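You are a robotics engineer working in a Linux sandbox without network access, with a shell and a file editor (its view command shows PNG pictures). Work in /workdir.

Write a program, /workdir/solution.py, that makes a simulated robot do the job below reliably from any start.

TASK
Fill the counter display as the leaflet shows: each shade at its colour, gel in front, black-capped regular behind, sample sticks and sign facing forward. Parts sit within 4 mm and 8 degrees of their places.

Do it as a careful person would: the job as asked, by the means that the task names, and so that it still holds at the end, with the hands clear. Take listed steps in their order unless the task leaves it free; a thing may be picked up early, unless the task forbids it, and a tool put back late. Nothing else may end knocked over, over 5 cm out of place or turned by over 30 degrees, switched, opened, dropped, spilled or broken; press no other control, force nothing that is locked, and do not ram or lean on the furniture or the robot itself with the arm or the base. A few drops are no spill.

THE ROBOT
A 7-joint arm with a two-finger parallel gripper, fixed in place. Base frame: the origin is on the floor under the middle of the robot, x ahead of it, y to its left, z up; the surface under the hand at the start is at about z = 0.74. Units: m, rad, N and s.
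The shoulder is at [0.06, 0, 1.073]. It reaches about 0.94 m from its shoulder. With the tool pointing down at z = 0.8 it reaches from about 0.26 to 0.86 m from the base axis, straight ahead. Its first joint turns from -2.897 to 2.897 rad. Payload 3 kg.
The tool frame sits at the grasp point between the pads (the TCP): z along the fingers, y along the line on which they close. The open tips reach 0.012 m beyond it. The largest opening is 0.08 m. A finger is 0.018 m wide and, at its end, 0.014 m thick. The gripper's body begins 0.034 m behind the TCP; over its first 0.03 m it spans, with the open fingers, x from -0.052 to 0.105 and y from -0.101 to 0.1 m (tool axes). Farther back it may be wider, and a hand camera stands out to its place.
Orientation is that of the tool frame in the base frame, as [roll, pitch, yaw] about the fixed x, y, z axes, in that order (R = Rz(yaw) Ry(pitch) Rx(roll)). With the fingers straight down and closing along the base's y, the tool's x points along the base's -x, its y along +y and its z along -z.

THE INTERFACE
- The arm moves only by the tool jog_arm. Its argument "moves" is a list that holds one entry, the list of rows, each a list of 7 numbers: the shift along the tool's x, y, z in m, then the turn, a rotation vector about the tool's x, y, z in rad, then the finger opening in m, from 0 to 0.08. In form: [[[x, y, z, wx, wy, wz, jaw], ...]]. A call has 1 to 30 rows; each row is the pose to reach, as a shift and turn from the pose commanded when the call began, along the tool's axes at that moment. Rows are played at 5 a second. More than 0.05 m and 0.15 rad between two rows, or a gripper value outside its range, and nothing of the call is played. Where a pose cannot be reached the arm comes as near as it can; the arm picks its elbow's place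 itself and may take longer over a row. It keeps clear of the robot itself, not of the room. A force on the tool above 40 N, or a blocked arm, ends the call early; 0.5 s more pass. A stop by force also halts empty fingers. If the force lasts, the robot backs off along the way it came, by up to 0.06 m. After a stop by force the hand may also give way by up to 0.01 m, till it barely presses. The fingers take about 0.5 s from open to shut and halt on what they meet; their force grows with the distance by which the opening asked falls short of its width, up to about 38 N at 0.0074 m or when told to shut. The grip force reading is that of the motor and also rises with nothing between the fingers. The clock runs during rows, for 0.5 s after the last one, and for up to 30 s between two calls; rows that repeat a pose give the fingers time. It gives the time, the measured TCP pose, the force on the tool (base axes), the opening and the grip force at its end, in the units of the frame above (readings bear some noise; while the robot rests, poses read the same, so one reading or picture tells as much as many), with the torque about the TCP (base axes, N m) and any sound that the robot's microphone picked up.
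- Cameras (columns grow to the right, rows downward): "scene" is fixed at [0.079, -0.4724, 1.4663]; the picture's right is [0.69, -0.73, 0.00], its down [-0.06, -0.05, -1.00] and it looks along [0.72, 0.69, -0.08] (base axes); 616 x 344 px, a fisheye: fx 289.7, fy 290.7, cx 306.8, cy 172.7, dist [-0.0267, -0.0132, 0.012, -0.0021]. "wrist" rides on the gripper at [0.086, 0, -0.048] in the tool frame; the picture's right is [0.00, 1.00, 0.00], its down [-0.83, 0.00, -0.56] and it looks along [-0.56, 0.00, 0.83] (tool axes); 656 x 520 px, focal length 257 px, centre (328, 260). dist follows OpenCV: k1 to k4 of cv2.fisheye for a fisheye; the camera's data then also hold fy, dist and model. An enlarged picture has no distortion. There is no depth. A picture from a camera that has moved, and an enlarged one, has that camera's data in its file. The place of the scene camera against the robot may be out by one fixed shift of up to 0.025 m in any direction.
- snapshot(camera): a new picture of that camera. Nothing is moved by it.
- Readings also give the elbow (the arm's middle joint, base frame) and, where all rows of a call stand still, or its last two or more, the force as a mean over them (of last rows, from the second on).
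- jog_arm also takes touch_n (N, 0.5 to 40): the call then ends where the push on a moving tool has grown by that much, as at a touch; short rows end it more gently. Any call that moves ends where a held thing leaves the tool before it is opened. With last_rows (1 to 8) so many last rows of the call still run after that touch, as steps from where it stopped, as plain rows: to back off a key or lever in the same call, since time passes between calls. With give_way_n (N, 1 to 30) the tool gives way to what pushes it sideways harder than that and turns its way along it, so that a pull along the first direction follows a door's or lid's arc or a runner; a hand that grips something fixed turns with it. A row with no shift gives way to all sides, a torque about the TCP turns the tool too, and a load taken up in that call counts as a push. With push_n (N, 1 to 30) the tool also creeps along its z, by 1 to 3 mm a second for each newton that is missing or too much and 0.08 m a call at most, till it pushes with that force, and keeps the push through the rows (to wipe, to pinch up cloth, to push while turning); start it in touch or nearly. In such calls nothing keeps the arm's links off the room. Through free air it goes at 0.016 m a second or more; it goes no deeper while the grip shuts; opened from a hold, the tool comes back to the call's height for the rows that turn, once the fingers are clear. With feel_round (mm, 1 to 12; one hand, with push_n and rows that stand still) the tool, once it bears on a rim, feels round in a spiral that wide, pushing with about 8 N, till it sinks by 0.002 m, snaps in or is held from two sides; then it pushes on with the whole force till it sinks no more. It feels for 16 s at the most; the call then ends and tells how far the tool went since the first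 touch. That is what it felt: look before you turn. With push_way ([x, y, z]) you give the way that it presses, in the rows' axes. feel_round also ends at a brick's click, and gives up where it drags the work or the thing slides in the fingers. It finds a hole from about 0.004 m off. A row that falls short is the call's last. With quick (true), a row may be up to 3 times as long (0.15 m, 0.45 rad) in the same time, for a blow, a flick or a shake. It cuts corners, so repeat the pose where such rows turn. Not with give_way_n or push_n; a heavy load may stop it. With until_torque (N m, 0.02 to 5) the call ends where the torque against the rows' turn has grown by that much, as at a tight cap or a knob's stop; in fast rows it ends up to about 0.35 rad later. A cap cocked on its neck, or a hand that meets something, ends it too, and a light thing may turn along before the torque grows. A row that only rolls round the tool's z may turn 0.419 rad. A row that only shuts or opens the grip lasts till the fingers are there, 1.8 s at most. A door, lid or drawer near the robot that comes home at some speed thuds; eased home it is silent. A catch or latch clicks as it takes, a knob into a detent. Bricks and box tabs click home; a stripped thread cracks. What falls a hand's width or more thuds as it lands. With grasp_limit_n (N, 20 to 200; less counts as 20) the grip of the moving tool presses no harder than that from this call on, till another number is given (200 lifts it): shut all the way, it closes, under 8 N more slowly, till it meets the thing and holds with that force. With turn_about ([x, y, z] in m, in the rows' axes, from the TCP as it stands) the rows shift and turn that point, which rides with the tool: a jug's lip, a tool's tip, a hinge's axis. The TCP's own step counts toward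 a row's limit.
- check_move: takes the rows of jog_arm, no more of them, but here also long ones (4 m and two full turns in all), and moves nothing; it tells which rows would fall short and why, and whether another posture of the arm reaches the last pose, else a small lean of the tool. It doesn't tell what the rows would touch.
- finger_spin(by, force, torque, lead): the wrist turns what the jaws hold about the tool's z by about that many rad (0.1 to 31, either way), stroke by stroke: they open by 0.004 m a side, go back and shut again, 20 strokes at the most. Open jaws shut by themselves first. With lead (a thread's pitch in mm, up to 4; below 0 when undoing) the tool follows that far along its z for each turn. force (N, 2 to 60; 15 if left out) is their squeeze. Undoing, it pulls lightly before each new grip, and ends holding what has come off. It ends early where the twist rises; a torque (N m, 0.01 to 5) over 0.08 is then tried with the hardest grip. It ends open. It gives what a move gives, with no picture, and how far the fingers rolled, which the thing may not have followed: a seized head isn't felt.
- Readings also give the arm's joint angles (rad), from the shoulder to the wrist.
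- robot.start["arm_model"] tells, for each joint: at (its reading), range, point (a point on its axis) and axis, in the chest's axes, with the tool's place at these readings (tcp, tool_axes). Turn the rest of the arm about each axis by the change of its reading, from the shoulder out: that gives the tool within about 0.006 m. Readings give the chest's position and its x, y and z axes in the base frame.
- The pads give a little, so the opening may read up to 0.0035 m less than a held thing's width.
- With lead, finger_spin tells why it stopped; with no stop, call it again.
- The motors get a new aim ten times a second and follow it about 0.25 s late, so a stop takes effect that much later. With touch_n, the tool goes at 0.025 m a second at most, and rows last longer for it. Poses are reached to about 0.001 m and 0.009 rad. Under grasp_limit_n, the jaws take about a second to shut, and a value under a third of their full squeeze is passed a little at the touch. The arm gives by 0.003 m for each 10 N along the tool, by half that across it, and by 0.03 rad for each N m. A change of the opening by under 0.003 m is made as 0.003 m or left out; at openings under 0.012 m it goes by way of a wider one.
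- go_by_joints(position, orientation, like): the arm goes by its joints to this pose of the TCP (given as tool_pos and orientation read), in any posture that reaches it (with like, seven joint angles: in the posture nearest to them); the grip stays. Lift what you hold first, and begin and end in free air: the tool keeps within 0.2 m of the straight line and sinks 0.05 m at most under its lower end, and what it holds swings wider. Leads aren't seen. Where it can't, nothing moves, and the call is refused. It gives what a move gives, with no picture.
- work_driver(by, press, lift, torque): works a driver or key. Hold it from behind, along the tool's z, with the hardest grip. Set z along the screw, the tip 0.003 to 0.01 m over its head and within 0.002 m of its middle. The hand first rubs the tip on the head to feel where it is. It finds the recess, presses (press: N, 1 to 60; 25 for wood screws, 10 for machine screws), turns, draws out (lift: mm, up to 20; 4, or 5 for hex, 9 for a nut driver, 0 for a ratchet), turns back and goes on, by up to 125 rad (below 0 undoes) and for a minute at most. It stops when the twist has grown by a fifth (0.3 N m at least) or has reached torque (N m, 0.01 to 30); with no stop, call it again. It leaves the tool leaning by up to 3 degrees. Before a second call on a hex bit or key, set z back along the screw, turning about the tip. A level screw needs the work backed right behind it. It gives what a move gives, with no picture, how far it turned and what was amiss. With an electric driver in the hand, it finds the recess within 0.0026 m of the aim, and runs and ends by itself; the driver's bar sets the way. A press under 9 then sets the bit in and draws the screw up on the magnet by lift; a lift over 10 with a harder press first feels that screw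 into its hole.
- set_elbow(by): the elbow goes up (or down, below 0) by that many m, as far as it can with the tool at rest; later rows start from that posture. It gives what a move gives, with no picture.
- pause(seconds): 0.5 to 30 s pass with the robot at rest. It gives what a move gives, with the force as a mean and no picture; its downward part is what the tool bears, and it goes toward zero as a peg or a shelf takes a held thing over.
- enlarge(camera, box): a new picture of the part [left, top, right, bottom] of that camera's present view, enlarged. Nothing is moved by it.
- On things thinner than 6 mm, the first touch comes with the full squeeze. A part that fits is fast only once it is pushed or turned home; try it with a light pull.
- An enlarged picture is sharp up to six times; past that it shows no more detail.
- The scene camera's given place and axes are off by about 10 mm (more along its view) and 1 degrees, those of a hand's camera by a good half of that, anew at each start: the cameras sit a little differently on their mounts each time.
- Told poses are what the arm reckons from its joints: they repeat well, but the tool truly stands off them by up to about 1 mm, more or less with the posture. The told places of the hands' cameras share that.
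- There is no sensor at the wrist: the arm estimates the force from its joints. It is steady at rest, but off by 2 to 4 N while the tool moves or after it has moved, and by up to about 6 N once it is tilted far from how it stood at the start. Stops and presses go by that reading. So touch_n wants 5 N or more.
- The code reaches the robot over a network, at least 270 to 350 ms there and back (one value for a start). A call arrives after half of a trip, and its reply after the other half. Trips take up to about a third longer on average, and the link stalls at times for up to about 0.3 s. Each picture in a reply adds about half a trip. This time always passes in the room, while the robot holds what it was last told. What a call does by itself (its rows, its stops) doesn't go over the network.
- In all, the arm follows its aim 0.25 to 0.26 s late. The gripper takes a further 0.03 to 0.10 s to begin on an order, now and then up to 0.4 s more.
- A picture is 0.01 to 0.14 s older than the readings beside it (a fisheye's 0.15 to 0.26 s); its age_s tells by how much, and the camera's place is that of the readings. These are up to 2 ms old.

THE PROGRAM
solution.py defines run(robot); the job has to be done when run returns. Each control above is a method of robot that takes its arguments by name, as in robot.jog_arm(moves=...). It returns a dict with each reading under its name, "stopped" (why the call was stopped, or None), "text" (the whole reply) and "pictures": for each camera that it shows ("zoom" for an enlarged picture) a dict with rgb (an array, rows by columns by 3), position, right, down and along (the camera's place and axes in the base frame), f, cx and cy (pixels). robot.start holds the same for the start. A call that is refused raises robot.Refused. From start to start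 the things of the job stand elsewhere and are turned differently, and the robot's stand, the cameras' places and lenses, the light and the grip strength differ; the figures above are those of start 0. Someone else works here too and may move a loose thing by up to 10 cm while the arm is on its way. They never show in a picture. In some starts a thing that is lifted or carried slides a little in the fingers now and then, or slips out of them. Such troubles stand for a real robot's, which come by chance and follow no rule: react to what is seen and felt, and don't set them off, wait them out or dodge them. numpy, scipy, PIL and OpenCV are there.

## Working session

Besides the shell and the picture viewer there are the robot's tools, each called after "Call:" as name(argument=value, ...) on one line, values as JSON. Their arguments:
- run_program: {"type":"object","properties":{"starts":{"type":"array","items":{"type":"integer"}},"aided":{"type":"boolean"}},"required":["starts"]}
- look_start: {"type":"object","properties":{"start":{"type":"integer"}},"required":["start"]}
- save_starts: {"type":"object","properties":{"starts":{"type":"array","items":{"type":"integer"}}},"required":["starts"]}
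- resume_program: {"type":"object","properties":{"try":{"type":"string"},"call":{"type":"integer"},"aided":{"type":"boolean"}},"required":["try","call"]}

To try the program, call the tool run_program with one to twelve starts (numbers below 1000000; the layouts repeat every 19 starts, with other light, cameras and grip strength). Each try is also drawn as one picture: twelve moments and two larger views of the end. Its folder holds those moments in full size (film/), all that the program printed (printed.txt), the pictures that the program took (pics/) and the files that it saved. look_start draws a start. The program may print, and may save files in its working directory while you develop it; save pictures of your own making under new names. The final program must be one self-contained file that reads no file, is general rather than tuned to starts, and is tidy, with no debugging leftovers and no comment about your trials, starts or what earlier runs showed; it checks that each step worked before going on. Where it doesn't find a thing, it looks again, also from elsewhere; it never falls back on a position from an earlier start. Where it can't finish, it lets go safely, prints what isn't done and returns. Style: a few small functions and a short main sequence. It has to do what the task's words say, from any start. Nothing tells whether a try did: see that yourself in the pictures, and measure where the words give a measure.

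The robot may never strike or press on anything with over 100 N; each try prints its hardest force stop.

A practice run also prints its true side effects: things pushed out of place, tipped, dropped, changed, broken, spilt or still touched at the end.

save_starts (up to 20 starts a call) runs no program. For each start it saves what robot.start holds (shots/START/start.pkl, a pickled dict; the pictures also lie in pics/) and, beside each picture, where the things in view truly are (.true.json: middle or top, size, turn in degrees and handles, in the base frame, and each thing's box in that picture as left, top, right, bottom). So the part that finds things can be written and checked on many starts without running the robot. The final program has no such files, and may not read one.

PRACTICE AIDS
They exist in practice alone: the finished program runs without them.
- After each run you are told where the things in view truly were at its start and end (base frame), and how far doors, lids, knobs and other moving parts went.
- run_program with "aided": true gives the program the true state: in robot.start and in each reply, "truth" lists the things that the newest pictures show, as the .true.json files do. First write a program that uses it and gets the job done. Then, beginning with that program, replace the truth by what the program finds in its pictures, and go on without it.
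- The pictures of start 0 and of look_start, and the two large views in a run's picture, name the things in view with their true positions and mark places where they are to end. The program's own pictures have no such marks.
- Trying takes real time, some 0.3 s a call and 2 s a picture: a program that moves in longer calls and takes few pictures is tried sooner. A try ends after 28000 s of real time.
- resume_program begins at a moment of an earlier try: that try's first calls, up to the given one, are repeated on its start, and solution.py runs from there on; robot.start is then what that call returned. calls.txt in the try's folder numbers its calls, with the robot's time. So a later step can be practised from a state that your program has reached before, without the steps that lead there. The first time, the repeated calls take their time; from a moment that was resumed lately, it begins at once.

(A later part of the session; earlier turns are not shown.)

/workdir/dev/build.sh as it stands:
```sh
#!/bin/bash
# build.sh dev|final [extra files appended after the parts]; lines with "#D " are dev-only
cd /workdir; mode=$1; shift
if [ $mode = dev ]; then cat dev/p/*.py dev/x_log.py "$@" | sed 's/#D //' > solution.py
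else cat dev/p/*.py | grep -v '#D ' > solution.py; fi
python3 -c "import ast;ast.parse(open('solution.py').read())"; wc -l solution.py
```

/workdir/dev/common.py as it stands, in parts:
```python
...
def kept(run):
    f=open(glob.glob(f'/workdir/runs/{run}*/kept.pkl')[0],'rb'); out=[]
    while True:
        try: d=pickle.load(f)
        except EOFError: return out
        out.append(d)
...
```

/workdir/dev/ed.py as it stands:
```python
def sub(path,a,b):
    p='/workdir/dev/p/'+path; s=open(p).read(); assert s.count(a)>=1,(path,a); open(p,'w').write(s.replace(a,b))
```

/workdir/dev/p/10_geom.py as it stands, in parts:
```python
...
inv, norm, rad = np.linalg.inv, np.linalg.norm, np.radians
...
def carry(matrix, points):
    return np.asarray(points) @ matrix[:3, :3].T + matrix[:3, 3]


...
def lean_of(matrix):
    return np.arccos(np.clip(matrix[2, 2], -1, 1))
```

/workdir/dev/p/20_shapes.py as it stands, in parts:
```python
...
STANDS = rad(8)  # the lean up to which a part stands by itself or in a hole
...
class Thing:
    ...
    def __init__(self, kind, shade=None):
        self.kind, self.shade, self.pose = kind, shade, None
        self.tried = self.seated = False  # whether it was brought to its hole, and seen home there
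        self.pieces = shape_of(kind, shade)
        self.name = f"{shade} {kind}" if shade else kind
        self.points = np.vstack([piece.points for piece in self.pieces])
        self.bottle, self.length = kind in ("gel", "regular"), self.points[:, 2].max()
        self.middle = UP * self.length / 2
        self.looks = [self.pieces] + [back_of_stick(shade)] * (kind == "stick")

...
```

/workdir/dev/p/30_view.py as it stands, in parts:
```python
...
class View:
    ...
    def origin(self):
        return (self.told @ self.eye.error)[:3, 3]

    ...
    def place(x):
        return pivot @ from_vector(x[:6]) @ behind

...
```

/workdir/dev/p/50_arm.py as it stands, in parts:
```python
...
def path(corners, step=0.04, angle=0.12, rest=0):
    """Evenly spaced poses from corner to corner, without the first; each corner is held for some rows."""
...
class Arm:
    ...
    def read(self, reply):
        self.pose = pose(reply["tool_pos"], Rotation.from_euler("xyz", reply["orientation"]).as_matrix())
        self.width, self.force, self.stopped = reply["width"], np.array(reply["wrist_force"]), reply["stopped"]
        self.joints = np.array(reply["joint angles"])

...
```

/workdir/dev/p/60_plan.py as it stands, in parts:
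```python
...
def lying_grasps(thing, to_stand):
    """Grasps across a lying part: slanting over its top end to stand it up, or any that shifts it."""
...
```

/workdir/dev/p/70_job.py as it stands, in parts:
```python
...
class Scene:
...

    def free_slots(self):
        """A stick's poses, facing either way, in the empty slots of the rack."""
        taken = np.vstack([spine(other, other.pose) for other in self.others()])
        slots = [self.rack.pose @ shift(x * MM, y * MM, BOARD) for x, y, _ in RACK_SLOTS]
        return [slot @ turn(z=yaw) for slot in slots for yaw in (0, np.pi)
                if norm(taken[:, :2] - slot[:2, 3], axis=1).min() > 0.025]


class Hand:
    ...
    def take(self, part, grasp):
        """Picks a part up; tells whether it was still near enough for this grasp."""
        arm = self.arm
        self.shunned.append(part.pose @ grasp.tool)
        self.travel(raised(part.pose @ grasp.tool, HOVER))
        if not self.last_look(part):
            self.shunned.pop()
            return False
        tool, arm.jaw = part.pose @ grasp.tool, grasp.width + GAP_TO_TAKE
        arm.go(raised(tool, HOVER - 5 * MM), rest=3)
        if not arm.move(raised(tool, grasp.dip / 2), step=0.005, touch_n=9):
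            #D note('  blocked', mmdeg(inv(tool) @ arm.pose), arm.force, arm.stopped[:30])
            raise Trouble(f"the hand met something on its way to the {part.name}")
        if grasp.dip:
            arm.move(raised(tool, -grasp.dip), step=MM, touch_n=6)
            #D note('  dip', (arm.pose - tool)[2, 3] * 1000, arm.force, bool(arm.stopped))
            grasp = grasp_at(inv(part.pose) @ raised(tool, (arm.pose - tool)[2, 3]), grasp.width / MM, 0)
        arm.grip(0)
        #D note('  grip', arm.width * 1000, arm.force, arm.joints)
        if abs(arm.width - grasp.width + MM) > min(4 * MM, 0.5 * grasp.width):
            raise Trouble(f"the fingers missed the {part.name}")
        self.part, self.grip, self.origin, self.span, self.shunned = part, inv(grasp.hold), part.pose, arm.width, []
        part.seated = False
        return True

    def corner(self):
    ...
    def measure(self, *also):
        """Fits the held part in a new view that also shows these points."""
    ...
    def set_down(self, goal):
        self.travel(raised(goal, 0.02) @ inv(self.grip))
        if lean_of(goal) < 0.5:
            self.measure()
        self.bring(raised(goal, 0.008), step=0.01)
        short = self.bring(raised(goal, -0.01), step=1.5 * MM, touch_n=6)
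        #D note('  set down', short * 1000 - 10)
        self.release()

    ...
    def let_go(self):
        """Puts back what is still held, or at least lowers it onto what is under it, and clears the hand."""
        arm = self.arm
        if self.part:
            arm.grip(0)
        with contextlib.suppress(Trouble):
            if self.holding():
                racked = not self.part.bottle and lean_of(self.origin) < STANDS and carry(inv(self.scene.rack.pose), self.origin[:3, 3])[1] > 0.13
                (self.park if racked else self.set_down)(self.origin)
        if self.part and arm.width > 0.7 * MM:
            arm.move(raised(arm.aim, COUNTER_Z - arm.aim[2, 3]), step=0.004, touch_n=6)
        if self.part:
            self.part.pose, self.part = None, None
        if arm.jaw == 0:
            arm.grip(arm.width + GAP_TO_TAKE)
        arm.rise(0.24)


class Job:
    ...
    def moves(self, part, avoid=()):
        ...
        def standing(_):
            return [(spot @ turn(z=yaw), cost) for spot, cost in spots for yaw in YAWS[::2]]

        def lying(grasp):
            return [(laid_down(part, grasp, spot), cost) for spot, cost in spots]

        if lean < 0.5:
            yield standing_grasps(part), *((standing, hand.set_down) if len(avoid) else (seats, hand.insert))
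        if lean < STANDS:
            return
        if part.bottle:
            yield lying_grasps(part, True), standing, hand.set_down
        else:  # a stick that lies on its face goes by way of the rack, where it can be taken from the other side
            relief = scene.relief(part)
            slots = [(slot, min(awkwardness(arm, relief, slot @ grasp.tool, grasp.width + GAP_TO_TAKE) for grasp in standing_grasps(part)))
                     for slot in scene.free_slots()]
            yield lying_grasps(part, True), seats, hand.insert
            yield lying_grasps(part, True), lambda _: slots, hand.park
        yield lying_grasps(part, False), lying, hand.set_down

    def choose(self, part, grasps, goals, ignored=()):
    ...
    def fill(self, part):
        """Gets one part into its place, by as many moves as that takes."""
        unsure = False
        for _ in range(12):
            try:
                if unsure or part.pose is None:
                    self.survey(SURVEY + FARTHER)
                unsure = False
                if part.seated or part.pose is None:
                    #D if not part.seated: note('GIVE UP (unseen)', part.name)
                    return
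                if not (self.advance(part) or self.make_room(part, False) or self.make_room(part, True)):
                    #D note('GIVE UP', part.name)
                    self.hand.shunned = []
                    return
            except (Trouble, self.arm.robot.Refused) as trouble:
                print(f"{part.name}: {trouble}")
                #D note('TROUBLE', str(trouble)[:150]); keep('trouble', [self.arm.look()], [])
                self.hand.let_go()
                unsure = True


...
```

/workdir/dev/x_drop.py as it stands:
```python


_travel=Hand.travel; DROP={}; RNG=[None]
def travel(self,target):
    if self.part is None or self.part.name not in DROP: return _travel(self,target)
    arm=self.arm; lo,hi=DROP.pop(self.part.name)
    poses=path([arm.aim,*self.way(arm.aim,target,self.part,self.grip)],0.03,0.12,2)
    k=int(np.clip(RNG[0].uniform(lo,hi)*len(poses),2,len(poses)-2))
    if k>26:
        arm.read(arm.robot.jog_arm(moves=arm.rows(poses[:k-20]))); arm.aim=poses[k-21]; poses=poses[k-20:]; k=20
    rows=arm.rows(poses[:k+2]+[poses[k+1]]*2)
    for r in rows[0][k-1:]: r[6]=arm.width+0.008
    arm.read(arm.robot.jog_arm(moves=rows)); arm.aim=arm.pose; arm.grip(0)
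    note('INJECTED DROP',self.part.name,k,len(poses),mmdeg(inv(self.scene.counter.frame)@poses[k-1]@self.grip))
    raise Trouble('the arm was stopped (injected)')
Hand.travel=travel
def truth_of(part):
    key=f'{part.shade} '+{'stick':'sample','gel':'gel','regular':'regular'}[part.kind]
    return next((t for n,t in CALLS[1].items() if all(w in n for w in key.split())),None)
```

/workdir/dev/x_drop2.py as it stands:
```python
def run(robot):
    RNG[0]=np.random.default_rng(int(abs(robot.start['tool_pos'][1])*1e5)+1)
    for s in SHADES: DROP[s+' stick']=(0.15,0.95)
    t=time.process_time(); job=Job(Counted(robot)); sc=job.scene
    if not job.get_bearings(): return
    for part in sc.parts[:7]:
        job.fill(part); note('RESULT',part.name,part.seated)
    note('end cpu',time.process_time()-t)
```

```bash
cd /workdir/dev; cat > /tmp/e14.py <<'E'
exec(open('/workdir/dev/ed.py').read())
J='70_job.py'
sub('20_shapes.py','''        self.pieces = shape_of''','''        self.laid = False  # whether it was laid down in the open, to be stood up from there
        self.pieces = shape_of''')
sub(J,'''    def free_slots(self):''','''    def in_rack(self, part, place):
        return not part.bottle and lean_of(place) < STANDS and carry(inv(self.rack.pose), place[:3, 3])[1] > 0.13

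    def free_slots(self):''')
sub(J,'''                racked = not self.part.bottle and lean_of(self.origin) < STANDS and carry(inv(self.scene.rack.pose), self.origin[:3, 3])[1] > 0.13
                (self.park if racked else self.set_down)(self.origin)
''','''                (self.park if self.scene.in_rack(self.part, self.origin) else self.set_down)(self.origin)
''')
sub(J,'''        if lean < STANDS:
            return
''','''        if part.kind == "sign" or scene.in_rack(part, part.pose) or (part.bottle and lean < STANDS):
            return
''')
sub(J,'''        yield lying_grasps(part, False), lying, hand.set_down
''','''        if not part.laid:
            yield lying_grasps(part, False), lying, hand.set_down
''')
sub(J,'''        part.seated = False
        return True
''','''        part.seated = part.laid = False
        return True
''')
sub(J,'''        if lean_of(goal) < 0.5:
            self.measure()
''','''        self.part.laid = lean_of(goal) > 0.5
        if not self.part.laid:
            self.measure()
''')
sub(J,'''                    self.hand.shunned = []
''','''                    self.hand.shunned, part.laid = [], False
''')
E
python3 /tmp/e14.py; ./build.sh dev dev/x_drop.py dev/x_drop2.py
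```

```text
1382 solution.py
```

Call:
run_program(starts=[40,43,45], aided=true)

```text
start 40: the program ran to its end; ended at 1858 s after 809 calls; force stops 0; side effects: none; picture: runs/014_start40/film.png
truly, at the start (base frame, m): stepped counter display middle [0.541, 0.413, 0.774], turned -45.0 degrees; pink gel tester middle [0.636, 0.209, 0.787], turned -151.0 degrees; pink regular tester middle [0.442, 0.605, 0.79], turned -45.0 degrees; pink sample stick middle [0.803, 0.353, 0.798], turned -45.0 degrees; orange gel tester middle [0.795, 0.169, 0.779], turned -135.0 degrees; orange regular tester middle [0.351, 0.603, 0.79], turned -11.0 degrees; orange sample stick middle [0.48, 0.675, 0.798], turned -45.0 degrees; yellow gel tester middle [0.334, 0.429, 0.779], turned 165.0 degrees; yellow regular tester middle [0.722, 0.108, 0.782], turned -11.0 degrees; yellow sample stick middle [0.833, 0.322, 0.798], turned -45.0 degrees; green gel tester middle [0.336, 0.71, 0.761], turned -131.0 degrees; green regular tester middle [0.831, 0.207, 0.782], turned -30.0 degrees; green sample stick middle [0.511, 0.645, 0.798], turned -45.0 degrees; blue gel tester middle [0.396, 0.559, 0.787], turned -62.0 degrees; blue regular tester middle [0.732, 0.315, 0.79], turned -28.0 degrees; blue sample stick middle [0.45, 0.706, 0.798], turned -45.0 degrees
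truly, at the end (base frame, m): stepped counter display middle [0.541, 0.413, 0.774], turned -45.0 degrees; pink gel tester middle [0.637, 0.209, 0.787], turned -151.0 degrees; pink regular tester middle [0.442, 0.605, 0.79], turned -45.0 degrees; pink sample stick middle [0.597, 0.02, 0.742], turned -169.0 degrees; orange gel tester middle [0.795, 0.169, 0.779], turned -135.0 degrees; orange regular tester middle [0.352, 0.603, 0.79], turned -11.0 degrees; yellow gel tester middle [0.334, 0.429, 0.779], turned 165.0 degrees; yellow regular tester middle [0.258, 0.469, 0.782], turned 49.0 degrees; yellow sample stick middle [0.546, 0.449, 0.834], turned -45.0 degrees; green gel tester middle [0.336, 0.71, 0.761], turned -131.0 degrees; green regular tester middle [0.831, 0.207, 0.782], turned -30.0 degrees; green sample stick middle [0.58, 0.422, 0.834], turned -45.0 degrees; blue gel tester middle [0.396, 0.559, 0.787], turned -62.0 degrees; blue regular tester middle [0.174, 0.497, 0.782], turned 33.0 degrees; blue sample stick middle [0.626, -0.012, 0.742], turned -172.0 degrees; purple gel tester middle [0.32, 0.541, 0.787], turned -54.0 degrees
pink stick: the arm was stopped (injected)
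pink stick: the fingers missed the pink stick
orange stick: the arm was stopped (injected)
orange stick: the fingers missed the orange stick
orange stick: the fingers missed the orange stick
orange stick: the fingers missed the orange stick
orange stick: the orange stick does not go in
yellow stick: the arm was stopped (injected)
yellow stick: the yellow stick does not go in
green stick: the arm was stopped (injected)
blue stick: the arm was stopped (injected)
purple stick: the arm was stopped (injected)

start 43: the program ran to its end; ended at 1261 s after 488 calls; force stops 1, the hardest at 79 N; side effects: none; picture: runs/014_start43/film.png
truly, at the start (base frame, m): stepped counter display middle [0.625, -0.09, 0.774], turned -90.0 degrees; pink gel tester middle [0.665, -0.417, 0.779], turned -28.0 degrees; pink regular tester middle [0.69, 0.115, 0.79], turned -90.0 degrees; pink sample stick middle [0.767, -0.318, 0.798], turned -90.0 degrees; orange gel tester middle [0.483, -0.447, 0.779], turned -4.0 degrees; orange regular tester middle [0.652, 0.196, 0.79], turned 64.0 degrees; orange sample stick middle [0.767, 0.138, 0.798], turned -90.0 degrees; yellow gel tester middle [0.56, 0.115, 0.787], turned -124.0 degrees; yellow regular tester middle [0.631, -0.355, 0.79], turned 162.0 degrees; yellow sample stick middle [0.767, -0.361, 0.798], turned -90.0 degrees; green gel tester middle [0.724, 0.178, 0.787], turned 46.0 degrees; green regular tester middle [0.69, -0.358, 0.79], turned -107.0 degrees; green sample stick middle [0.767, 0.095, 0.798], turned -90.0 degrees; blue gel tester middle [0.625, 0.115, 0.787], turned -107.0 degrees; blue regular tester middle [0.69, -0.295, 0.79], turned -73.0 degrees; blue sample stick middle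 [0.767, 0.181, 0.798], turned -90.0 degrees
truly, at the end (base frame, m): stepped counter display middle [0.625, -0.09, 0.774], turned -90.0 degrees; pink gel tester middle [0.665, -0.417, 0.779], turned -28.0 degrees; pink regular tester middle [0.384, -0.49, 0.782], turned -90.0 degrees; pink sample stick middle [0.386, -0.33, 0.742], turned 149.0 degrees; orange gel tester middle [0.483, -0.447, 0.779], turned -4.0 degrees; orange regular tester middle [0.425, 0.109, 0.782], turned 94.0 degrees; orange sample stick middle [0.658, -0.024, 0.834], turned -90.0 degrees; yellow gel tester middle [0.56, 0.115, 0.787], turned -124.0 degrees; yellow regular tester middle [0.631, -0.355, 0.79], turned 162.0 degrees; yellow sample stick middle [0.603, -0.101, 0.79], turned 180.0 degrees; green gel tester middle [0.424, 0.229, 0.779], turned -164.0 degrees; green regular tester middle [0.69, -0.358, 0.79], turned -107.0 degrees; green sample stick middle [0.658, -0.111, 0.834], turned -90.0 degrees; blue gel tester middle [0.585, -0.49, 0.779], turned -106.0 degrees; blue regular tester middle [0.69, -0.295, 0.79], turned -73.0 degrees; blue sample stick middle [0.425, -0.331, 0.742], turned 152.0 degrees
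pink stick: the arm was stopped (injected)
orange stick: the arm was stopped (injected)
orange stick: the arm was stopped (stopped in row 18: the force on the tool passed its limit at 79 N (the readings are from after the stop); the commanded pose is now the measured one)
orange stick: the fingers missed the orange stick
yellow stick: the arm was stopped (injected)
green stick: the arm was stopped (injected)
blue stick: the arm was stopped (injected)
purple stick: the arm was stopped (injected)

start 45: the program ran to its end; ended at 1543 s after 572 calls; force stops 0; side effects: none; picture: runs/014_start45/film.png
truly, at the start (base frame, m): stepped counter display middle [0.541, 0.413, 0.774], turned -45.0 degrees; pink gel tester middle [0.686, 0.269, 0.787], turned -45.0 degrees; pink regular tester middle [0.442, 0.605, 0.79], turned -45.0 degrees; pink sample stick middle [0.803, 0.353, 0.798], turned -45.0 degrees; orange gel tester middle [0.673, 0.061, 0.755], turned 37.0 degrees; orange regular tester middle [0.333, 0.53, 0.79], turned 17.0 degrees; orange sample stick middle [0.48, 0.675, 0.798], turned -45.0 degrees; yellow gel tester middle [0.292, 0.402, 0.779], turned -101.0 degrees; yellow regular tester middle [0.737, 0.1, 0.782], turned 21.0 degrees; yellow sample stick middle [0.833, 0.322, 0.798], turned -45.0 degrees; green gel tester middle [0.397, 0.649, 0.787], turned -79.0 degrees; green regular tester middle [0.776, 0.27, 0.79], turned -62.0 degrees; green sample stick middle [0.511, 0.645, 0.798], turned -45.0 degrees; blue gel tester middle [0.396, 0.559, 0.787], turned -62.0 degrees; blue regular tester middle [0.732, 0.315, 0.79], turned -28.0 degrees; blue sample stick middle [0.45, 0.706, 0.798], turned -45.0 degrees
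truly, at the end (base frame, m): stepped counter display middle [0.515, 0.402, 0.774], turned -51.0 degrees; pink gel tester middle [0.686, 0.269, 0.787], turned -45.0 degrees; pink regular tester middle [0.442, 0.605, 0.79], turned -45.0 degrees; pink sample stick middle [0.469, 0.507, 0.834], turned -51.0 degrees; orange gel tester middle [0.673, 0.061, 0.755], turned 37.0 degrees; orange regular tester middle [0.333, 0.53, 0.79], turned 17.0 degrees; orange sample stick middle [0.454, 0.452, 0.789], turned 35.0 degrees; yellow gel tester middle [0.292, 0.402, 0.779], turned -101.0 degrees; yellow regular tester middle [0.737, 0.1, 0.782], turned 21.0 degrees; yellow sample stick middle [0.524, 0.438, 0.834], turned -51.0 degrees; green gel tester middle [0.397, 0.649, 0.787], turned -79.0 degrees; green regular tester middle [0.776, 0.27, 0.79], turned -62.0 degrees; green sample stick middle [0.569, 0.046, 0.742], turned -165.0 degrees; blue gel tester middle [0.396, 0.559, 0.787], turned -62.0 degrees; blue regular tester middle [0.732, 0.315, 0.79], turned -28.0 degrees; blue sample stick middle [0.406, 0.661, 0.798], turned -48.0 degrees
pink stick: the arm was stopped (injected)
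orange stick: the arm was stopped (injected)
yellow stick: the arm was stopped (injected)
yellow stick: the yellow stick does not go in
green stick: the arm was stopped (injected)
green stick: the arm was stopped (stopped in row 18: the held thing left the tool; the commanded pose is now the measured one)
blue stick: the arm was stopped (injected)
purple stick: the arm was stopped (injected)
```

```bash
cd /workdir; grep -v "try end\|  display\|  rack\|bottom\|stage\|   to\|unwind" runs/014_start43/log.txt | cut -c1-170 | head -120
```

```text
[17] display [624.85 -90.76 739.84  -0.06   0.03 -90.  ] 0.82 eye [-3.26  0.34  6.57  0.15  0.99  0.11] from [ 1.61 -0.14  6.02]
[17]   found blue stick 0.57 [-270.89  145.25    8.61    1.63   -0.41   -0.01]
[17]   found pink gel 0.61 [328.07  41.61   0.01  -0.01   0.02   0.  ]
[17]   found orange gel 0.59 [ 357.44 -141.83   -0.6     0.01    0.01   -0.  ]
[17] sign 0.00 take (75 153 134 h90 t1>6) leave (75 68 170 h90 t0>37)
[20]   look 0.83 [-0.16 -2.09  0.35 -0.49  0.05 -0.07]
[23]   grip 3.00 [-1.4 -0.8  0.6] [-0.02  0.83 -0.27  1.37  0.25  0.98 -1.93]
[26]   held 0.58 [-0.53 -0.27  0.02  0.25  0.25 -0.13]
[37]   seat sign True 0.96 [ 0.3  -2.38  0.38] [ 4.08 -0.06  0.  ]
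[37] RESULT sign True
[37] pink stick 2.33 take (228 143 97 h0 t26>0) leave (-110 32 133 h-0 t25>0)
[40]   look 0.85 [ 0.1   0.72 -0.01  1.44 -0.2   0.01]
[43]   grip 12.30 [0.  0.8 0.8] [-0.26  0.87 -0.19  1.51  0.8   0.43 -1.03]
[45] INJECTED DROP pink stick 20 34 [ 30.94   1.77 114.8    1.17   0.04   0.04]
[45] TROUBLE the arm was stopped (injected)
[70]   seat sign True 0.49 [ 0.27 -3.08 -0.5 ] [ 1.75 -0.05  0.04]
[70]   found pink stick 0.82 [109.1  -67.33  37.01 109.08 -15.94 -10.43]
[70]   found blue stick 0.55 [-270.37  144.77    8.59    2.2    -0.39   -0.01]
[70]   found green gel 0.62 [-268.2   100.75    8.5    -0.03   -0.01    0.  ]
[72] pink stick 2.14 take (92 -128 29 h-16 t10>167) leave (230 -234 17 h-121 t30>59)
[75]   look 0.88 [-0.07 -0.9   0.19 -1.9   0.12 -0.01]
[78]   dip -6.97 [-0.5  1.4  0.8] False
[79]   grip 11.40 [-0.5  1.5 -0.1] [-0.28  0.48 -0.09  2.31  0.03  0.56 -0.12]
[83]   set down 4.47
[85] GIVE UP pink stick
[85] RESULT pink stick False
[85] orange stick 3.13 take (-228 142 104 h-0 t12>-1) leave (-66 32 139 h-0 t10>0)
[89]   look 0.93 [-0.27 -0.67  0.01  0.44  0.04  0.  ]
[92]   grip 11.40 [-1.2 -0.5  0. ] [ 0.1   0.72  0.11  1.68 -0.21  0.53  0.35]
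[94] INJECTED DROP orange stick 7 28 [-227.98  116.44  104.44    2.54   -0.22   -0.05]
[94] TROUBLE the arm was stopped (injected)
[119]   seat sign False 0.41 [ 0.12 -2.62 -2.67] [ 0.75  0.54 -0.02]
[119]   found sign 0.46 [-0.04 67.81 44.12  3.4   0.2   0.19]
[119]   found pink stick 0.90 [ 282.54 -264.4     3.8    51.87  -91.53  -91.36]
[119]   found orange stick 0.72 [-208.87  129.17   10.21  -18.04 -119.    116.99]
[119]   found blue stick 0.56 [-270.26  145.7     8.61    2.78   -0.5    -0.02]
[119] orange stick 5.01 take (-227 70 27 h-17 t1>-13) leave (229 -194 18 h-118 t0>9)
[120] make room ['pink regular', 'green gel', 'purple gel']
[120] pink regular 0.43 take (-205 66 82 h-0 t8>0) leave (400 -240 73 h0 t8>0)
[122]   ! jog_arm stopped in row 18: the force on the tool passed its limit at 79 N (the readings are from after the stop); the commanded pose is now the measured one []
[122] TROUBLE the arm was stopped (stopped in row 18: the force on the tool passed its limit at 79 N (the readings are from after the stop); the commanded pose is n
[144]   seat sign True 0.49 [-0.2  -2.32 -0.86] [ 2.98  0.15 -0.4 ]
[144]   found pink stick 0.89 [ 282.66 -264.51    4.02   51.96  -91.58  -91.26]
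[144]   found orange stick 0.71 [-208.83  128.85   10.98  -18.16 -119.18  116.76]
[144]   found blue stick 0.55 [-270.46  146.49    8.61    3.35   -0.46   -0.03]
[144] orange stick 5.01 take (-227 69 28 h-17 t1>-15) leave (229 -194 18 h-118 t0>9)
[145] make room ['pink regular', 'green gel', 'purple gel']
[145] pink regular 0.69 take (-205 66 82 h45 t8>45) leave (400 -240 73 h45 t8>45)
[148]   look 0.91 [ 0.02 -0.8   0.18 -0.02 -0.1   0.  ]
[151]   grip 18.00 [-1.6  0.7 -0.2] [ 0.39  0.61 -0.21  1.93  0.41  0.53 -0.92]
[154]   held 0.71 [ 0.41 -0.41 -0.92  0.21  0.17 -0.03]
[156]   set down 0.96
[158] orange stick 5.01 take (-227 69 28 h-17 t1>-15) leave (229 -194 18 h-118 t0>9)
[159] make room ['green gel', 'purple gel', 'orange regular']
[159] green gel 0.83 take (-268 101 76 h0 t8>-0) leave (-320 -200 67 h150 t8>150)
[163]   look 0.90 [ 0.   -0.7   0.04 -0.03 -0.05  0.  ]
[166]   grip 18.00 [-0.1  1.6  0.7] [ 0.68  0.79 -0.46  1.72  0.48  0.61 -0.02]
[169]   held 0.61 [ 0.46 -0.23 -0.83  0.1  -0.25 -0.01]
[171]   set down 0.68
[173] orange stick 5.01 take (-227 69 28 h-17 t1>-15) leave (229 -194 18 h-118 t0>9)
[175] orange stick 5.49 take (-227 69 28 h-17 t1>-15) leave (270 -194 18 h-121 t0>9)
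[177] orange stick 5.51 take (-227 69 28 h-17 t1>-15) leave (189 -195 18 h-114 t0>9)
[179] orange stick 5.56 take (-227 69 28 h-17 t1>-15) leave (189 -235 18 h-117 t0>9)
[181] orange stick 5.66 take (-227 69 28 h-17 t1>-15) leave (149 -196 18 h-111 t0>9)
[183] orange stick 5.76 take (-227 69 28 h-17 t1>-15) leave (230 -234 18 h-121 t0>9)
[185] orange stick 6.38 take (-227 69 28 h-17 t1>-15) leave (149 -235 18 h-113 t0>9)
[187] orange stick 5.01 take (-227 69 28 h-17 t1>-15) leave (229 -194 18 h-118 t0>9)
[189] orange stick 5.11 take (-236 41 27 h-17 t1>-15) leave (203 -180 18 h-118 t0>9)
[191] orange stick 5.28 take (-236 41 27 h163 t16>-17) leave (203 -180 18 h62 t15>-117)
[192] make room ['orange regular', 'blue gel', 'purple regular']
[192] orange regular 1.79 take (-287 28 82 h120 t24>120) leave (-200 -200 74 h150 t24>150)
[195]   look 0.85 [ 0.66 -1.    0.28  0.03 -0.03 -0.  ]
[198]   grip 17.70 [-1.1  0.9  0.9] [ 0.39  0.66 -0.17  1.79  0.64  0.94 -2.3 ]
[200]   held 0.83 [-0.38 -0.3  -0.7   0.21 -0.54 -0.09]
[202]   set down 0.91
[204] orange stick 5.01 take (-227 69 28 h-17 t1>-15) leave (229 -194 18 h-118 t0>9)
[206] orange stick 5.52 take (-227 69 28 h-17 t1>-15) leave (189 -195 18 h-114 t0>9)
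[208] orange stick 5.54 take (-227 69 28 h-17 t1>-15) leave (270 -194 18 h-121 t0>9)
[210] orange stick 5.56 take (-227 69 28 h-17 t1>-15) leave (189 -235 18 h-117 t0>9)
[212] orange stick 5.66 take (-227 69 28 h-17 t1>-15) leave (149 -196 18 h-111 t0>9)
[214] orange stick 5.76 take (-227 69 28 h-17 t1>-15) leave (230 -234 18 h-121 t0>9)
[216] orange stick 6.38 take (-227 69 28 h-17 t1>-15) leave (149 -235 18 h-113 t0>9)
[218] orange stick 5.01 take (-227 69 28 h-17 t1>-15) leave (229 -194 18 h-118 t0>9)
[220] orange stick 5.11 take (-236 41 27 h-17 t1>-15) leave (203 -180 18 h-118 t0>9)
[222] orange stick 5.28 take (-236 41 27 h163 t16>-17) leave (203 -180 18 h62 t15>-117)
[223] make room ['blue gel', 'purple regular', 'yellow gel']
[223] blue gel 1.74 take (-205 1 75 h-0 t8>-0) leave (400 -40 67 h0 t8>0)
[227]   look 0.88 [-0.16 -0.25 -0.11  0.01 -0.01 -0.  ]
[230]   grip 18.00 [-0.4  1.4  0.2] [ 0.75  0.55 -0.5   2.17  0.56  0.41 -0.18]
[233]   held 0.77 [ 0.14 -0.35 -0.88  0.23 -0.54 -0.02]
[235]   set down 0.97
[237] orange stick 5.01 take (-227 69 28 h-17 t1>-15) leave (229 -194 18 h-118 t0>9)
[241]   look 0.89 [ 0.    0.45 -0.49  0.96  0.06 -0.01]
[244]   dip -2.26 [-1.1  0.1  0.5] True
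[245]   grip 0.00 [0.  0.3 2.2] [ 0.69  0.86 -0.52  1.75  0.62  0.7   0.15]
[245] TROUBLE the fingers missed the orange stick
[269]   seat sign True 0.44 [ 0.14 -2.88 -2.51] [0.58 0.55 0.05]
[269]   found pink stick 0.89 [ 282.72 -264.4     3.77   52.05  -91.75  -91.16]
[269]   found orange stick 0.81 [-208.76  129.11   10.73  -18.13 -119.02  116.91]
[269]   found green gel 0.59 [-319.84 -199.91   -0.46    0.5    -0.29  149.95]
[271] orange stick 5.36 take (-236 41 25 h163 t16>-17) leave (244 -178 16 h59 t15>-121)
[275]   look 0.91 [-0.52  0.69  0.47  0.44  0.02  0.  ]
[278]   dip -0.74 [0.7 0.3 0.4] True
[279]   grip 10.80 [0.5 0.3 0.1] [ 0.17  0.69  0.03  2.01 -0.64  0.25 -2.03]
[283]   set down -1.01
[285] orange stick 3.40 take (244 -178 17 h59 t50>-121) leave (-66 14 136 h-0 t40>0)
[286] make room ['purple regular', 'yellow regular', 'orange regular']
[286] purple regular 0.92 take (205 -64 82 h-0 t8>-1) leave (320 -240 73 h0 t8>0)
[289]   look 0.85 [-0.61 -0.01  0.03 -0.09  0.04  0.  ]
[292]   grip 17.70 [-0.4  0.9 -0.2] [-0.34  0.48 -0.18  2.17  0.39  0.4  -0.84]
[294]   held 0.65 [ 0.34 -0.36 -0.62  0.05  0.13 -0.  ]
[296]   set down 2.88
[298] orange stick 3.40 take (244 -178 17 h59 t50>-121) leave (-66 14 136 h-0 t40>0)
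[301]   look 0.88 [ 0.73  0.15 -0.69  2.15 -0.21  0.01]
[304]   dip -6.22 [-1.4 -0.2  2.3] False
[305]   grip 11.10 [-2.4  0.3  3.9] [ 0.04  0.72 -0.56  2.2  -0.89  0.62 -0.64]
[309]   held 0.77 [-0.29 -0.17 -0.71 -0.    0.23  0.03]
[315]   seat orange stick True 0.89 [-0.15 -0.18  0.74] [-0.46  0.06  0.  ]
[315] RESULT orange stick True
[315] yellow stick 0.93 take (271 141 97 h0 t13>-1) leave (-22 32 134 h-0 t10>-0)
```

View /workdir/runs/014_start45/film.png

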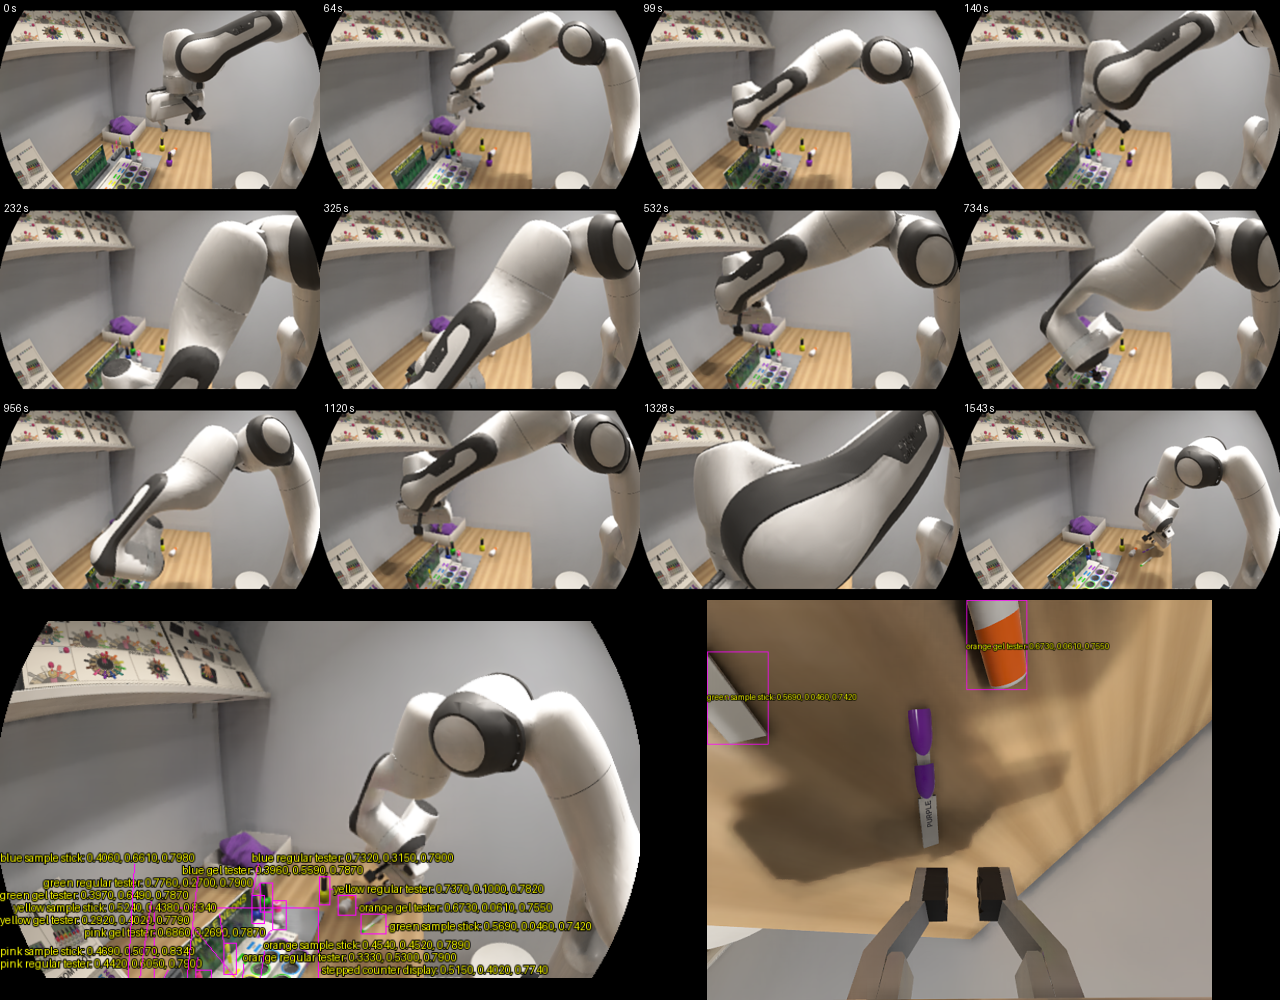

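```bash
cd /workdir; grep -v "try end\|bottom\|stage\|   to\|unwind\|found" runs/014_start45/log.txt | awk '!/  display|  rack/ || ($3<0.45) || /  display.*[0-9][0-9]\.[0-9]* /' | cut -c1-130 | sed -n '6,150p' | awk '{k=$2" "$3; if ($0 ~ / take \(/ && k==last) next; last=k; print}'
```

```text
[37]   seat sign True 0.97 [-0.15 -2.55 -0.15] [ 3.9  -0.14 -0.07]
[37] RESULT sign True
[37] pink stick 2.05 take (228 142 97 h0 t26>0) leave (-110 32 133 h0 t25>0)
[40]   look 0.85 [-0.19  0.9  -0.01  1.28 -0.07  0.  ]
[43]   grip 12.20 [-0.1 -0.2 -0.8] [ 0.33  1.    0.15  1.3   0.15  0.41 -0.53]
[45] INJECTED DROP pink stick 25 34 [-110.22    0.37  104.37    0.24    0.11    0.04]
[45] TROUBLE the arm was stopped (injected)
[70]   seat sign True 0.71 [-0.4 -3.7 -0.2] [2.98 0.04 0.1 ]
[70] pink stick 2.03 take (-154 -117 26 h35 t1>-150) leave (-290 -217 17 h128 t0>62)
[79]   look 0.93 [-0.17 -2.69 -1.84 -0.6   0.02  0.  ]
[82]   dip -7.14 [0.2 1.5 2. ] False
[83]   grip 11.30 [0.2 1.5 2. ] [ 1.22  0.55 -0.19  2.25  0.23  0.38 -0.56]
[86]   set down 2.42
[88] pink stick 2.87 take (245 -218 17 h60 t50>-121) leave (-110 18 136 h0 t40>0)
[89] make room ['purple regular', 'orange gel', 'yellow gel']
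[89] purple regular 0.23 take (234 -153 73 h-0 t8>-0) leave (-320 -240 75 h90 t8>90)
[92]   look 0.90 [-0.29 -0.03  0.07 -0.04  0.03  0.  ]
[95]   grip 17.90 [0.2 2.4 0.2] [ 0.69  0.48 -0.39  2.24  0.65  0.39 -1.02]
[98]   held 0.80 [ 0.13  0.11 -1.49 -0.09 -0.23  0.01]
[100]   set down 0.89
[102] pink stick 2.87 take (245 -218 17 h60 t50>-121) leave (-110 18 136 h0 t40>0)
[105]   look 0.88 [-0.84  4.01  1.53  3.36 -0.11  0.  ]
[108]   dip -4.72 [1.8 3.2 2.8] True
[109]   grip 11.00 [2.  2.8 2.3] [ 0.93  0.72 -0.56  2.19 -0.75  0.65 -0.69]
[113]   held 0.71 [-0.93 -0.19 -0.63  0.12 -0.66 -0.08]
[124]   held 0.86 [ 0.17  0.02 -2.46  0.07  1.   -0.06]
[130]   seat pink stick True 0.85 [-0.37 -2.68 -1.16] [ 1.26 -0.12  0.  ]
[130] RESULT pink stick True
[130] orange stick 2.46 take (-228 141 98 h-0 t27>-0) leave (-65 32 134 h-0 t25>0)
[133]   look 0.90 [-0.09 -0.19  0.04  0.64  0.18 -0.01]
[136]   grip 12.20 [-1.3  0.8  0.8] [ 1.45  1.   -0.52  1.45  0.64  0.36 -0.09]
[138] INJECTED DROP orange stick 17 28 [-119.67    1.51  104.38    0.98    0.14   -0.06]
[138] TROUBLE the arm was stopped (injected)
[163]   seat sign True 0.75 [-0.33 -3.53 -0.07] [3.29 0.02 0.13]
[163]   seat pink stick True 0.67 [ 0.09 -2.06 -1.08] [3.01 0.03 0.01]
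[165] GIVE UP orange stick
[165] RESULT orange stick False
[165] yellow stick 0.45 take (270 141 97 h0 t22>1) leave (-22 32 133 h0 t20>0)
[168]   look 0.89 [ 0.5   0.98 -0.02  0.58 -0.24  0.01]
[171]   grip 12.20 [0.6 0.1 0.5] [ 0.48  1.09 -0.16  1.07  0.46  0.65 -0.68]
[173] INJECTED DROP yellow stick 22 32 [  7.07   0.51 104.08   0.33   0.1    0.08]
[173] TROUBLE the arm was stopped (injected)
[198]   seat sign True 0.44 [-1.1  -2.3  -3.13] [ 0.65 -0.52 -0.17]
[198]   seat pink stick True 0.67 [ 0.3  -2.19 -0.94] [ 2.77 -0.08  0.  ]
[198] yellow stick 2.18 take (-78 -149 14 h95 t1>-83) leave (244 -219 14 h60 t0>62)
[202]   look 0.90 [-0.91 -1.97 -0.33 -1.7  -0.08  0.  ]
[205]   dip -0.66 [0.8 1.6 0.8] True
[206]   grip 11.00 [0.8 1.7 0.9] [ 1.15  0.51 -0.24  2.4   0.23  0.25 -1.72]
[209]   set down -1.54
[211] yellow stick 3.31 take (244 -219 16 h60 t50>-120) leave (-22 14 136 h0 t40>0)
[214]   look 0.89 [-0.44  0.54 -0.47  2.68 -0.12 -0.  ]
[217]   dip -6.62 [3.6 2.8 4.4] False
[218]   grip 11.00 [4.7 2.9 6.9] [ 1.28  0.93 -0.85  2.23 -0.27  0.51 -1.  ]
[222]   held 0.81 [-0.12  0.05 -1.04  0.   -0.4  -0.01]
[233]   held 0.84 [ 0.61 -0.07 -0.35  0.02  0.07 -0.01]
[244]   held 0.81 [ 0.46 -0.01 -0.31 -0.04  0.17  0.04]
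[255]   held 0.80 [-0.03 -0.03 -0.15  0.06  0.59 -0.05]
[266]   held 0.81 [ 0.13 -0.08 -0.16  0.    0.22  0.01]
[277]   held 0.79 [-0.11  0.01 -0.06 -0.07  0.47  0.06]
[288]   held 0.75 [-0.25 -0.02  0.   -0.08  0.34  0.07]
[299]   held 0.72 [-0.36 -0.08 -0.    0.03  0.47 -0.02]
[308] TROUBLE the yellow stick does not go in
[314]   set down 1.74
[340]   seat sign True 0.48 [-0.68 -2.37 -3.53] [ 0.58 -0.54 -0.2 ]
[340]   seat pink stick True 0.70 [ 0.48 -2.22 -0.88] [ 2.75 -0.23  0.  ]
[340] yellow stick 3.11 take (244 -219 18 h60 t49>-120) leave (-22 16 136 h0 t40>0)
[344]   look 0.88 [-0.93  2.24 -0.72  2.49  0.07 -0.  ]
[347]   dip -5.76 [1.9 1.1 7.7] False
[348]   grip 11.00 [3.6 0.6 7.9] [ 0.76  0.66 -0.4   2.18 -0.93  0.73 -0.59]
[352]   held 0.75 [-0.44  0.18 -0.66 -0.2  -0.48  0.15]
[363]   held 0.74 [ 0.13 -0.2  -0.11  0.07  0.04 -0.03]
[374]   held 0.79 [ 0.38 -0.05 -0.26 -0.05  0.26  0.05]
[385]   held 0.76 [ 0.04 -0.1  -0.12 -0.    0.34  0.01]
[396]   held 0.68 [-0.14  0.01 -0.01 -0.07  0.33  0.06]
[408]   seat yellow stick True 0.87 [-0.06 -2.33 -1.2 ] [ 1.32  0.03 -0.  ]
[408] RESULT yellow stick True
[408] green stick 0.97 take (-185 139 97 h-0 t19>-1) leave (22 32 133 h-0 t15>-0)
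[411]   look 0.86 [-0.33  0.03 -0.04  0.12  0.4  -0.02]
[414]   grip 12.20 [ 1.5 -0.5  0.9] [ 1.38  0.99 -0.53  1.41  0.62  0.57 -0.14]
[416] INJECTED DROP green stick 22 39 [ -66.51 -147.13  104.33    1.85    0.02   -0.02]
[416] TROUBLE the arm was stopped (injected)
[443]   seat sign True 0.68 [-0.41 -3.56 -0.19] [2.92 0.02 0.06]
[443]   seat pink stick True 0.74 [ 0.4  -1.96 -0.91] [ 3.03 -0.12  0.  ]
[443]   seat yellow stick True 0.75 [-0.34 -2.14 -1.03] [ 2.33 -0.08  0.01]
[443] green stick 2.16 take (-84 -145 18 h-2 t14>177) leave (313 -259 16 h-120 t15>60)
[446]   look 0.89 [-0.54 -0.69 -0.16 -1.27  0.06 -0.01]
[449]   dip -3.58 [0.8 1.9 2.2] True
[450]   grip 11.30 [1.  2.3 0.9] [ 0.99  0.55 -0.13  2.19  0.16  0.68 -0.01]
[451]   ! jog_arm stopped in row 18: the held thing left the tool; the commanded pose is now the measured one []
[451] TROUBLE the arm was stopped (stopped in row 18: the held thing left the tool; the commanded pose is now the measured one)
[476]   seat sign True 0.75 [-0.3  -3.43 -0.48] [ 2.89 -0.03 -0.01]
[476]   seat pink stick True 0.70 [ 0.4  -2.08 -0.99] [ 2.77 -0.28  0.  ]
[476]   seat yellow stick True 0.69 [-0.22 -1.92 -1.34] [ 2.68 -0.1   0.01]
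[476] green stick 1.82 take (146 -205 16 h113 t0>-23) leave (313 -259 14 h60 t0>62)
[481]   look 0.92 [ 0.19 -1.1  -0.7  -1.39 -0.2  -0.01]
[484]   dip -3.40 [ 0.3 -0.8  2.4] True
[485]   grip 11.30 [ 0.6 -0.6  2.1] [ 0.85  0.53 -0.39  2.4   0.68  0.34  0.23]
[488]   set down 0.06
[490] GIVE UP green stick
[490] RESULT green stick False
[490] blue stick 0.20 take (-271 140 97 h-0 t24>-0) leave (66 33 133 h0 t20>1)
[494]   look 0.91 [-0.   -0.74  0.08 -0.33  0.12 -0.  ]
[497]   grip 12.20 [0.3 0.5 1. ] [ 1.22  0.95 -0.19  1.38  0.03  0.43  0.33]
[499] INJECTED DROP blue stick 9 34 [-270.98   61.66  116.39    3.84    0.08    0.1 ]
[499] TROUBLE the arm was stopped (injected)
[524]   seat sign False 0.37 [-1.23 -1.79 -4.46] [-1.46 -0.67 -0.07]
[524]   seat pink stick True 0.72 [ 0.4  -2.11 -1.11] [ 2.63 -0.01  0.01]
[524]   seat yellow stick True 0.76 [-0.15 -2.31 -0.89] [2.47 0.06 0.02]
[524] GIVE UP (unseen) blue stick
[524] RESULT blue stick False
[526] purple stick 0.17 take (185 140 97 h0 t19>0) leave (110 33 133 h0 t15>1)
[529]   look 0.91 [-0.13  0.26  0.03  0.13 -0.1   0.01]
[532]   grip 12.20 [1.2 0.4 2. ] [ 0.62  0.99 -0.19  1.26  0.41  0.62 -0.55]
[534] INJECTED DROP purple stick 11 16 [109.75  32.75  99.75   0.08   0.18   0.14]
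[534] TROUBLE the arm was stopped (injected)
[559]   display 0.06 [ 0.24 -0.89 -0.01]
[559]   seat sign True 0.73 [-0.23 -3.58 -0.04] [ 3.26 -0.01  0.13]
[559]   seat pink stick True 0.68 [ 0.57 -2.08 -0.89] [ 2.99 -0.21  0.01]
[559]   seat yellow stick True 0.67 [-0.05 -1.93 -1.16] [ 2.71 -0.04  0.01]
[559] purple stick 3.68 take (116 -169 24 h28 t1>33) leave (407 -255 21 h-129 t25>-38)
[562]   look 0.89 [ 2.27 -0.23 -0.92 -0.14 -2.45 -0.04]
[565]   dip -7.45 [ 0.  -0.7  2.6] False
[566]   grip 1.20 [ 0.1 -0.7  2.6] [ 0.87  0.54 -0.34  2.35  0.49  0.34 -1.16]
[570]   set down 1.84
[572] GIVE UP purple stick
[572] RESULT purple stick False
[572] end cpu 338.59
```

```bash
cd /workdir; sed -n '116,126p' runs/014_start43/calls.txt | cut -c1-330; grep -n "^\[1[12][0-9]\]" runs/014_start43/log.txt | grep -i "unwind\| to " ; cat runs/014_start43/printed.txt | head -3; ls runs/014_start43
```

```text
116 319.1 s jog_arm
117 319.5 s snapshot
118 326.4 s jog_arm
119 326.8 s snapshot
120 357.2 s check_move
121 358.1 s check_move
122 362.6 s jog_arm
123 362.9 s snapshot
124 364.8 s jog_arm
125 368.7 s jog_arm
126 369.2 s snapshot
pink stick: the arm was stopped (injected)
orange stick: the arm was stopped (injected)
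orange stick: the arm was stopped (stopped in row 18: the force on the tool passed its limit at 79 N (the readings are from after the stop); the commanded pose is now the measured one)
calls.txt
film
film.png
kept.pkl
log.txt
pics
printed.txt
solution.py
```

```bash
cd /workdir/dev; cat > t39.py <<'E'
exec(open('/workdir/dev/common.py').read())
import os
seen=set()
for f in sorted(glob.glob('/workdir/runs/01[1-4]*/kept.pkl')):
    r=os.path.basename(os.path.dirname(f)); K=kept(r+'/'[:0]) if len(glob.glob(f'/workdir/runs/{r}*'))==1 else None
    if K is None: continue
    names=set(n for d in K for n in d['truth'])
    S=[n for n in names if not any(w in n for w in('tester','stick','stepped'))]
    if S:
        for d in K:
            for n in S:
                if n in d['truth'] and (r,str(d['truth'][n]['centre'])) not in seen:
                    seen.add((r,str(d['truth'][n]['centre']))); print(r,d['call'],d['truth'][n], d['truth'].get('stepped counter display',{}).get('centre'))
E
python3 t39.py | cut -c1-260 | head -20; grep -h "seat sign" ../runs/01[1-4]*/log.txt | awk '$5>0.6' | cut -c1-90 | awk 'NR%4==0' | head -30
```

```text
[263]   seat sign True 0.76 [ 0.02  3.3  -0.33] [-2.88 -0.06  0.04]
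[90]   seat sign True 0.81 [ 0.65 -3.67 -0.22] [ 3.42 -0.05  0.07]
[500]   seat sign True 0.81 [ 0.58 -3.58 -0.22] [3.56 0.01 0.09]
[37]   seat sign True 0.96 [-0.94 -2.83 -0.55] [ 3.36 -0.15  0.02]
[37]   seat sign True 0.97 [-0.28 -2.91 -0.39] [ 3.33  0.05 -0.03]
[58]   seat sign True 0.90 [-0.44 -2.64  0.1 ] [3.17 0.11 0.01]
[438]   seat sign True 0.71 [-0.32 -2.91 -0.85] [ 3.29  0.04 -0.06]
[148]   seat sign True 0.85 [ 0.13 -3.61 -0.26] [3.21 0.08 0.03]
[62]   seat sign True 0.99 [ 0.63 -3.3   0.28] [4.27 0.11 0.01]
[167]   seat sign True 0.84 [ 0.23 -3.74 -0.1 ] [3.09 0.03 0.05]
[429]   seat sign True 0.86 [ 0.16 -3.72 -0.09] [3.33 0.08 0.14]
[762]   seat sign True 0.82 [ 0.09 -3.7  -0.06] [3.27 0.07 0.12]
[488]   seat sign True 0.72 [ 0.3  -3.4  -0.27] [3.19 0.09 0.23]
[443]   seat sign True 0.68 [-0.41 -3.56 -0.19] [2.92 0.02 0.06]Traceback (most recent call last):
  File "/workdir/dev/t39.py", line 7, in <module>
    names=set(n for d in K for n in d['truth'])
TypeError: unhashable type: 'dict'
```

```bash
cd /workdir/dev; sed -i 's/^    names=set/    if not isinstance(K[0]["truth"],dict): continue\n    names=set/' t39.py; python3 t39.py | cut -c1-260 | head -20; grep -l -i '"name": "[^"]*\(sign\|header\|card\)' -r ../shots/*/pics/*.true.json | head -3;  cat ../shots/*/pics/*.true.json | grep -o '"name": "[^"]*"' | sort | uniq -c | sort -n | head -12
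```

```text
013_start29 17 {'name': 'green header sign', 'centre': [0.648, 0.521, 0.818], 'size': [0.24, 0.003, 0.14], 'yaw': -45.0, 'tilt': 0, 'foot_top_z': [0.748, 0.888]} [0.541, 0.413, 0.774]
013_start29 26 {'name': 'green header sign', 'centre': [0.587, 0.463, 0.893], 'size': [0.24, 0.003, 0.14], 'yaw': -45.0, 'tilt': 5, 'foot_top_z': [0.812, 0.973]} [0.541, 0.413, 0.774]
013_start29 37 {'name': 'green header sign', 'centre': [0.586, 0.458, 0.854], 'size': [0.24, 0.003, 0.14], 'yaw': -45.0, 'tilt': 3, 'foot_top_z': [0.784, 0.924]} [0.541, 0.413, 0.774]
../shots/11/pics/000_scene.true.json
../shots/11/pics/000_wrist.true.json
      2 "name": "green header sign"
      2 "name": "purple regular tester"
      2 "name": "purple sample stick"
      6 "name": "purple gel tester"
     34 "name": "green sample stick"
     36 "name": "blue sample stick"
     36 "name": "green gel tester"
     36 "name": "orange sample stick"
     36 "name": "pink sample stick"
     38 "name": "blue gel tester"
     38 "name": "blue regular tester"
     38 "name": "green regular tester"
```

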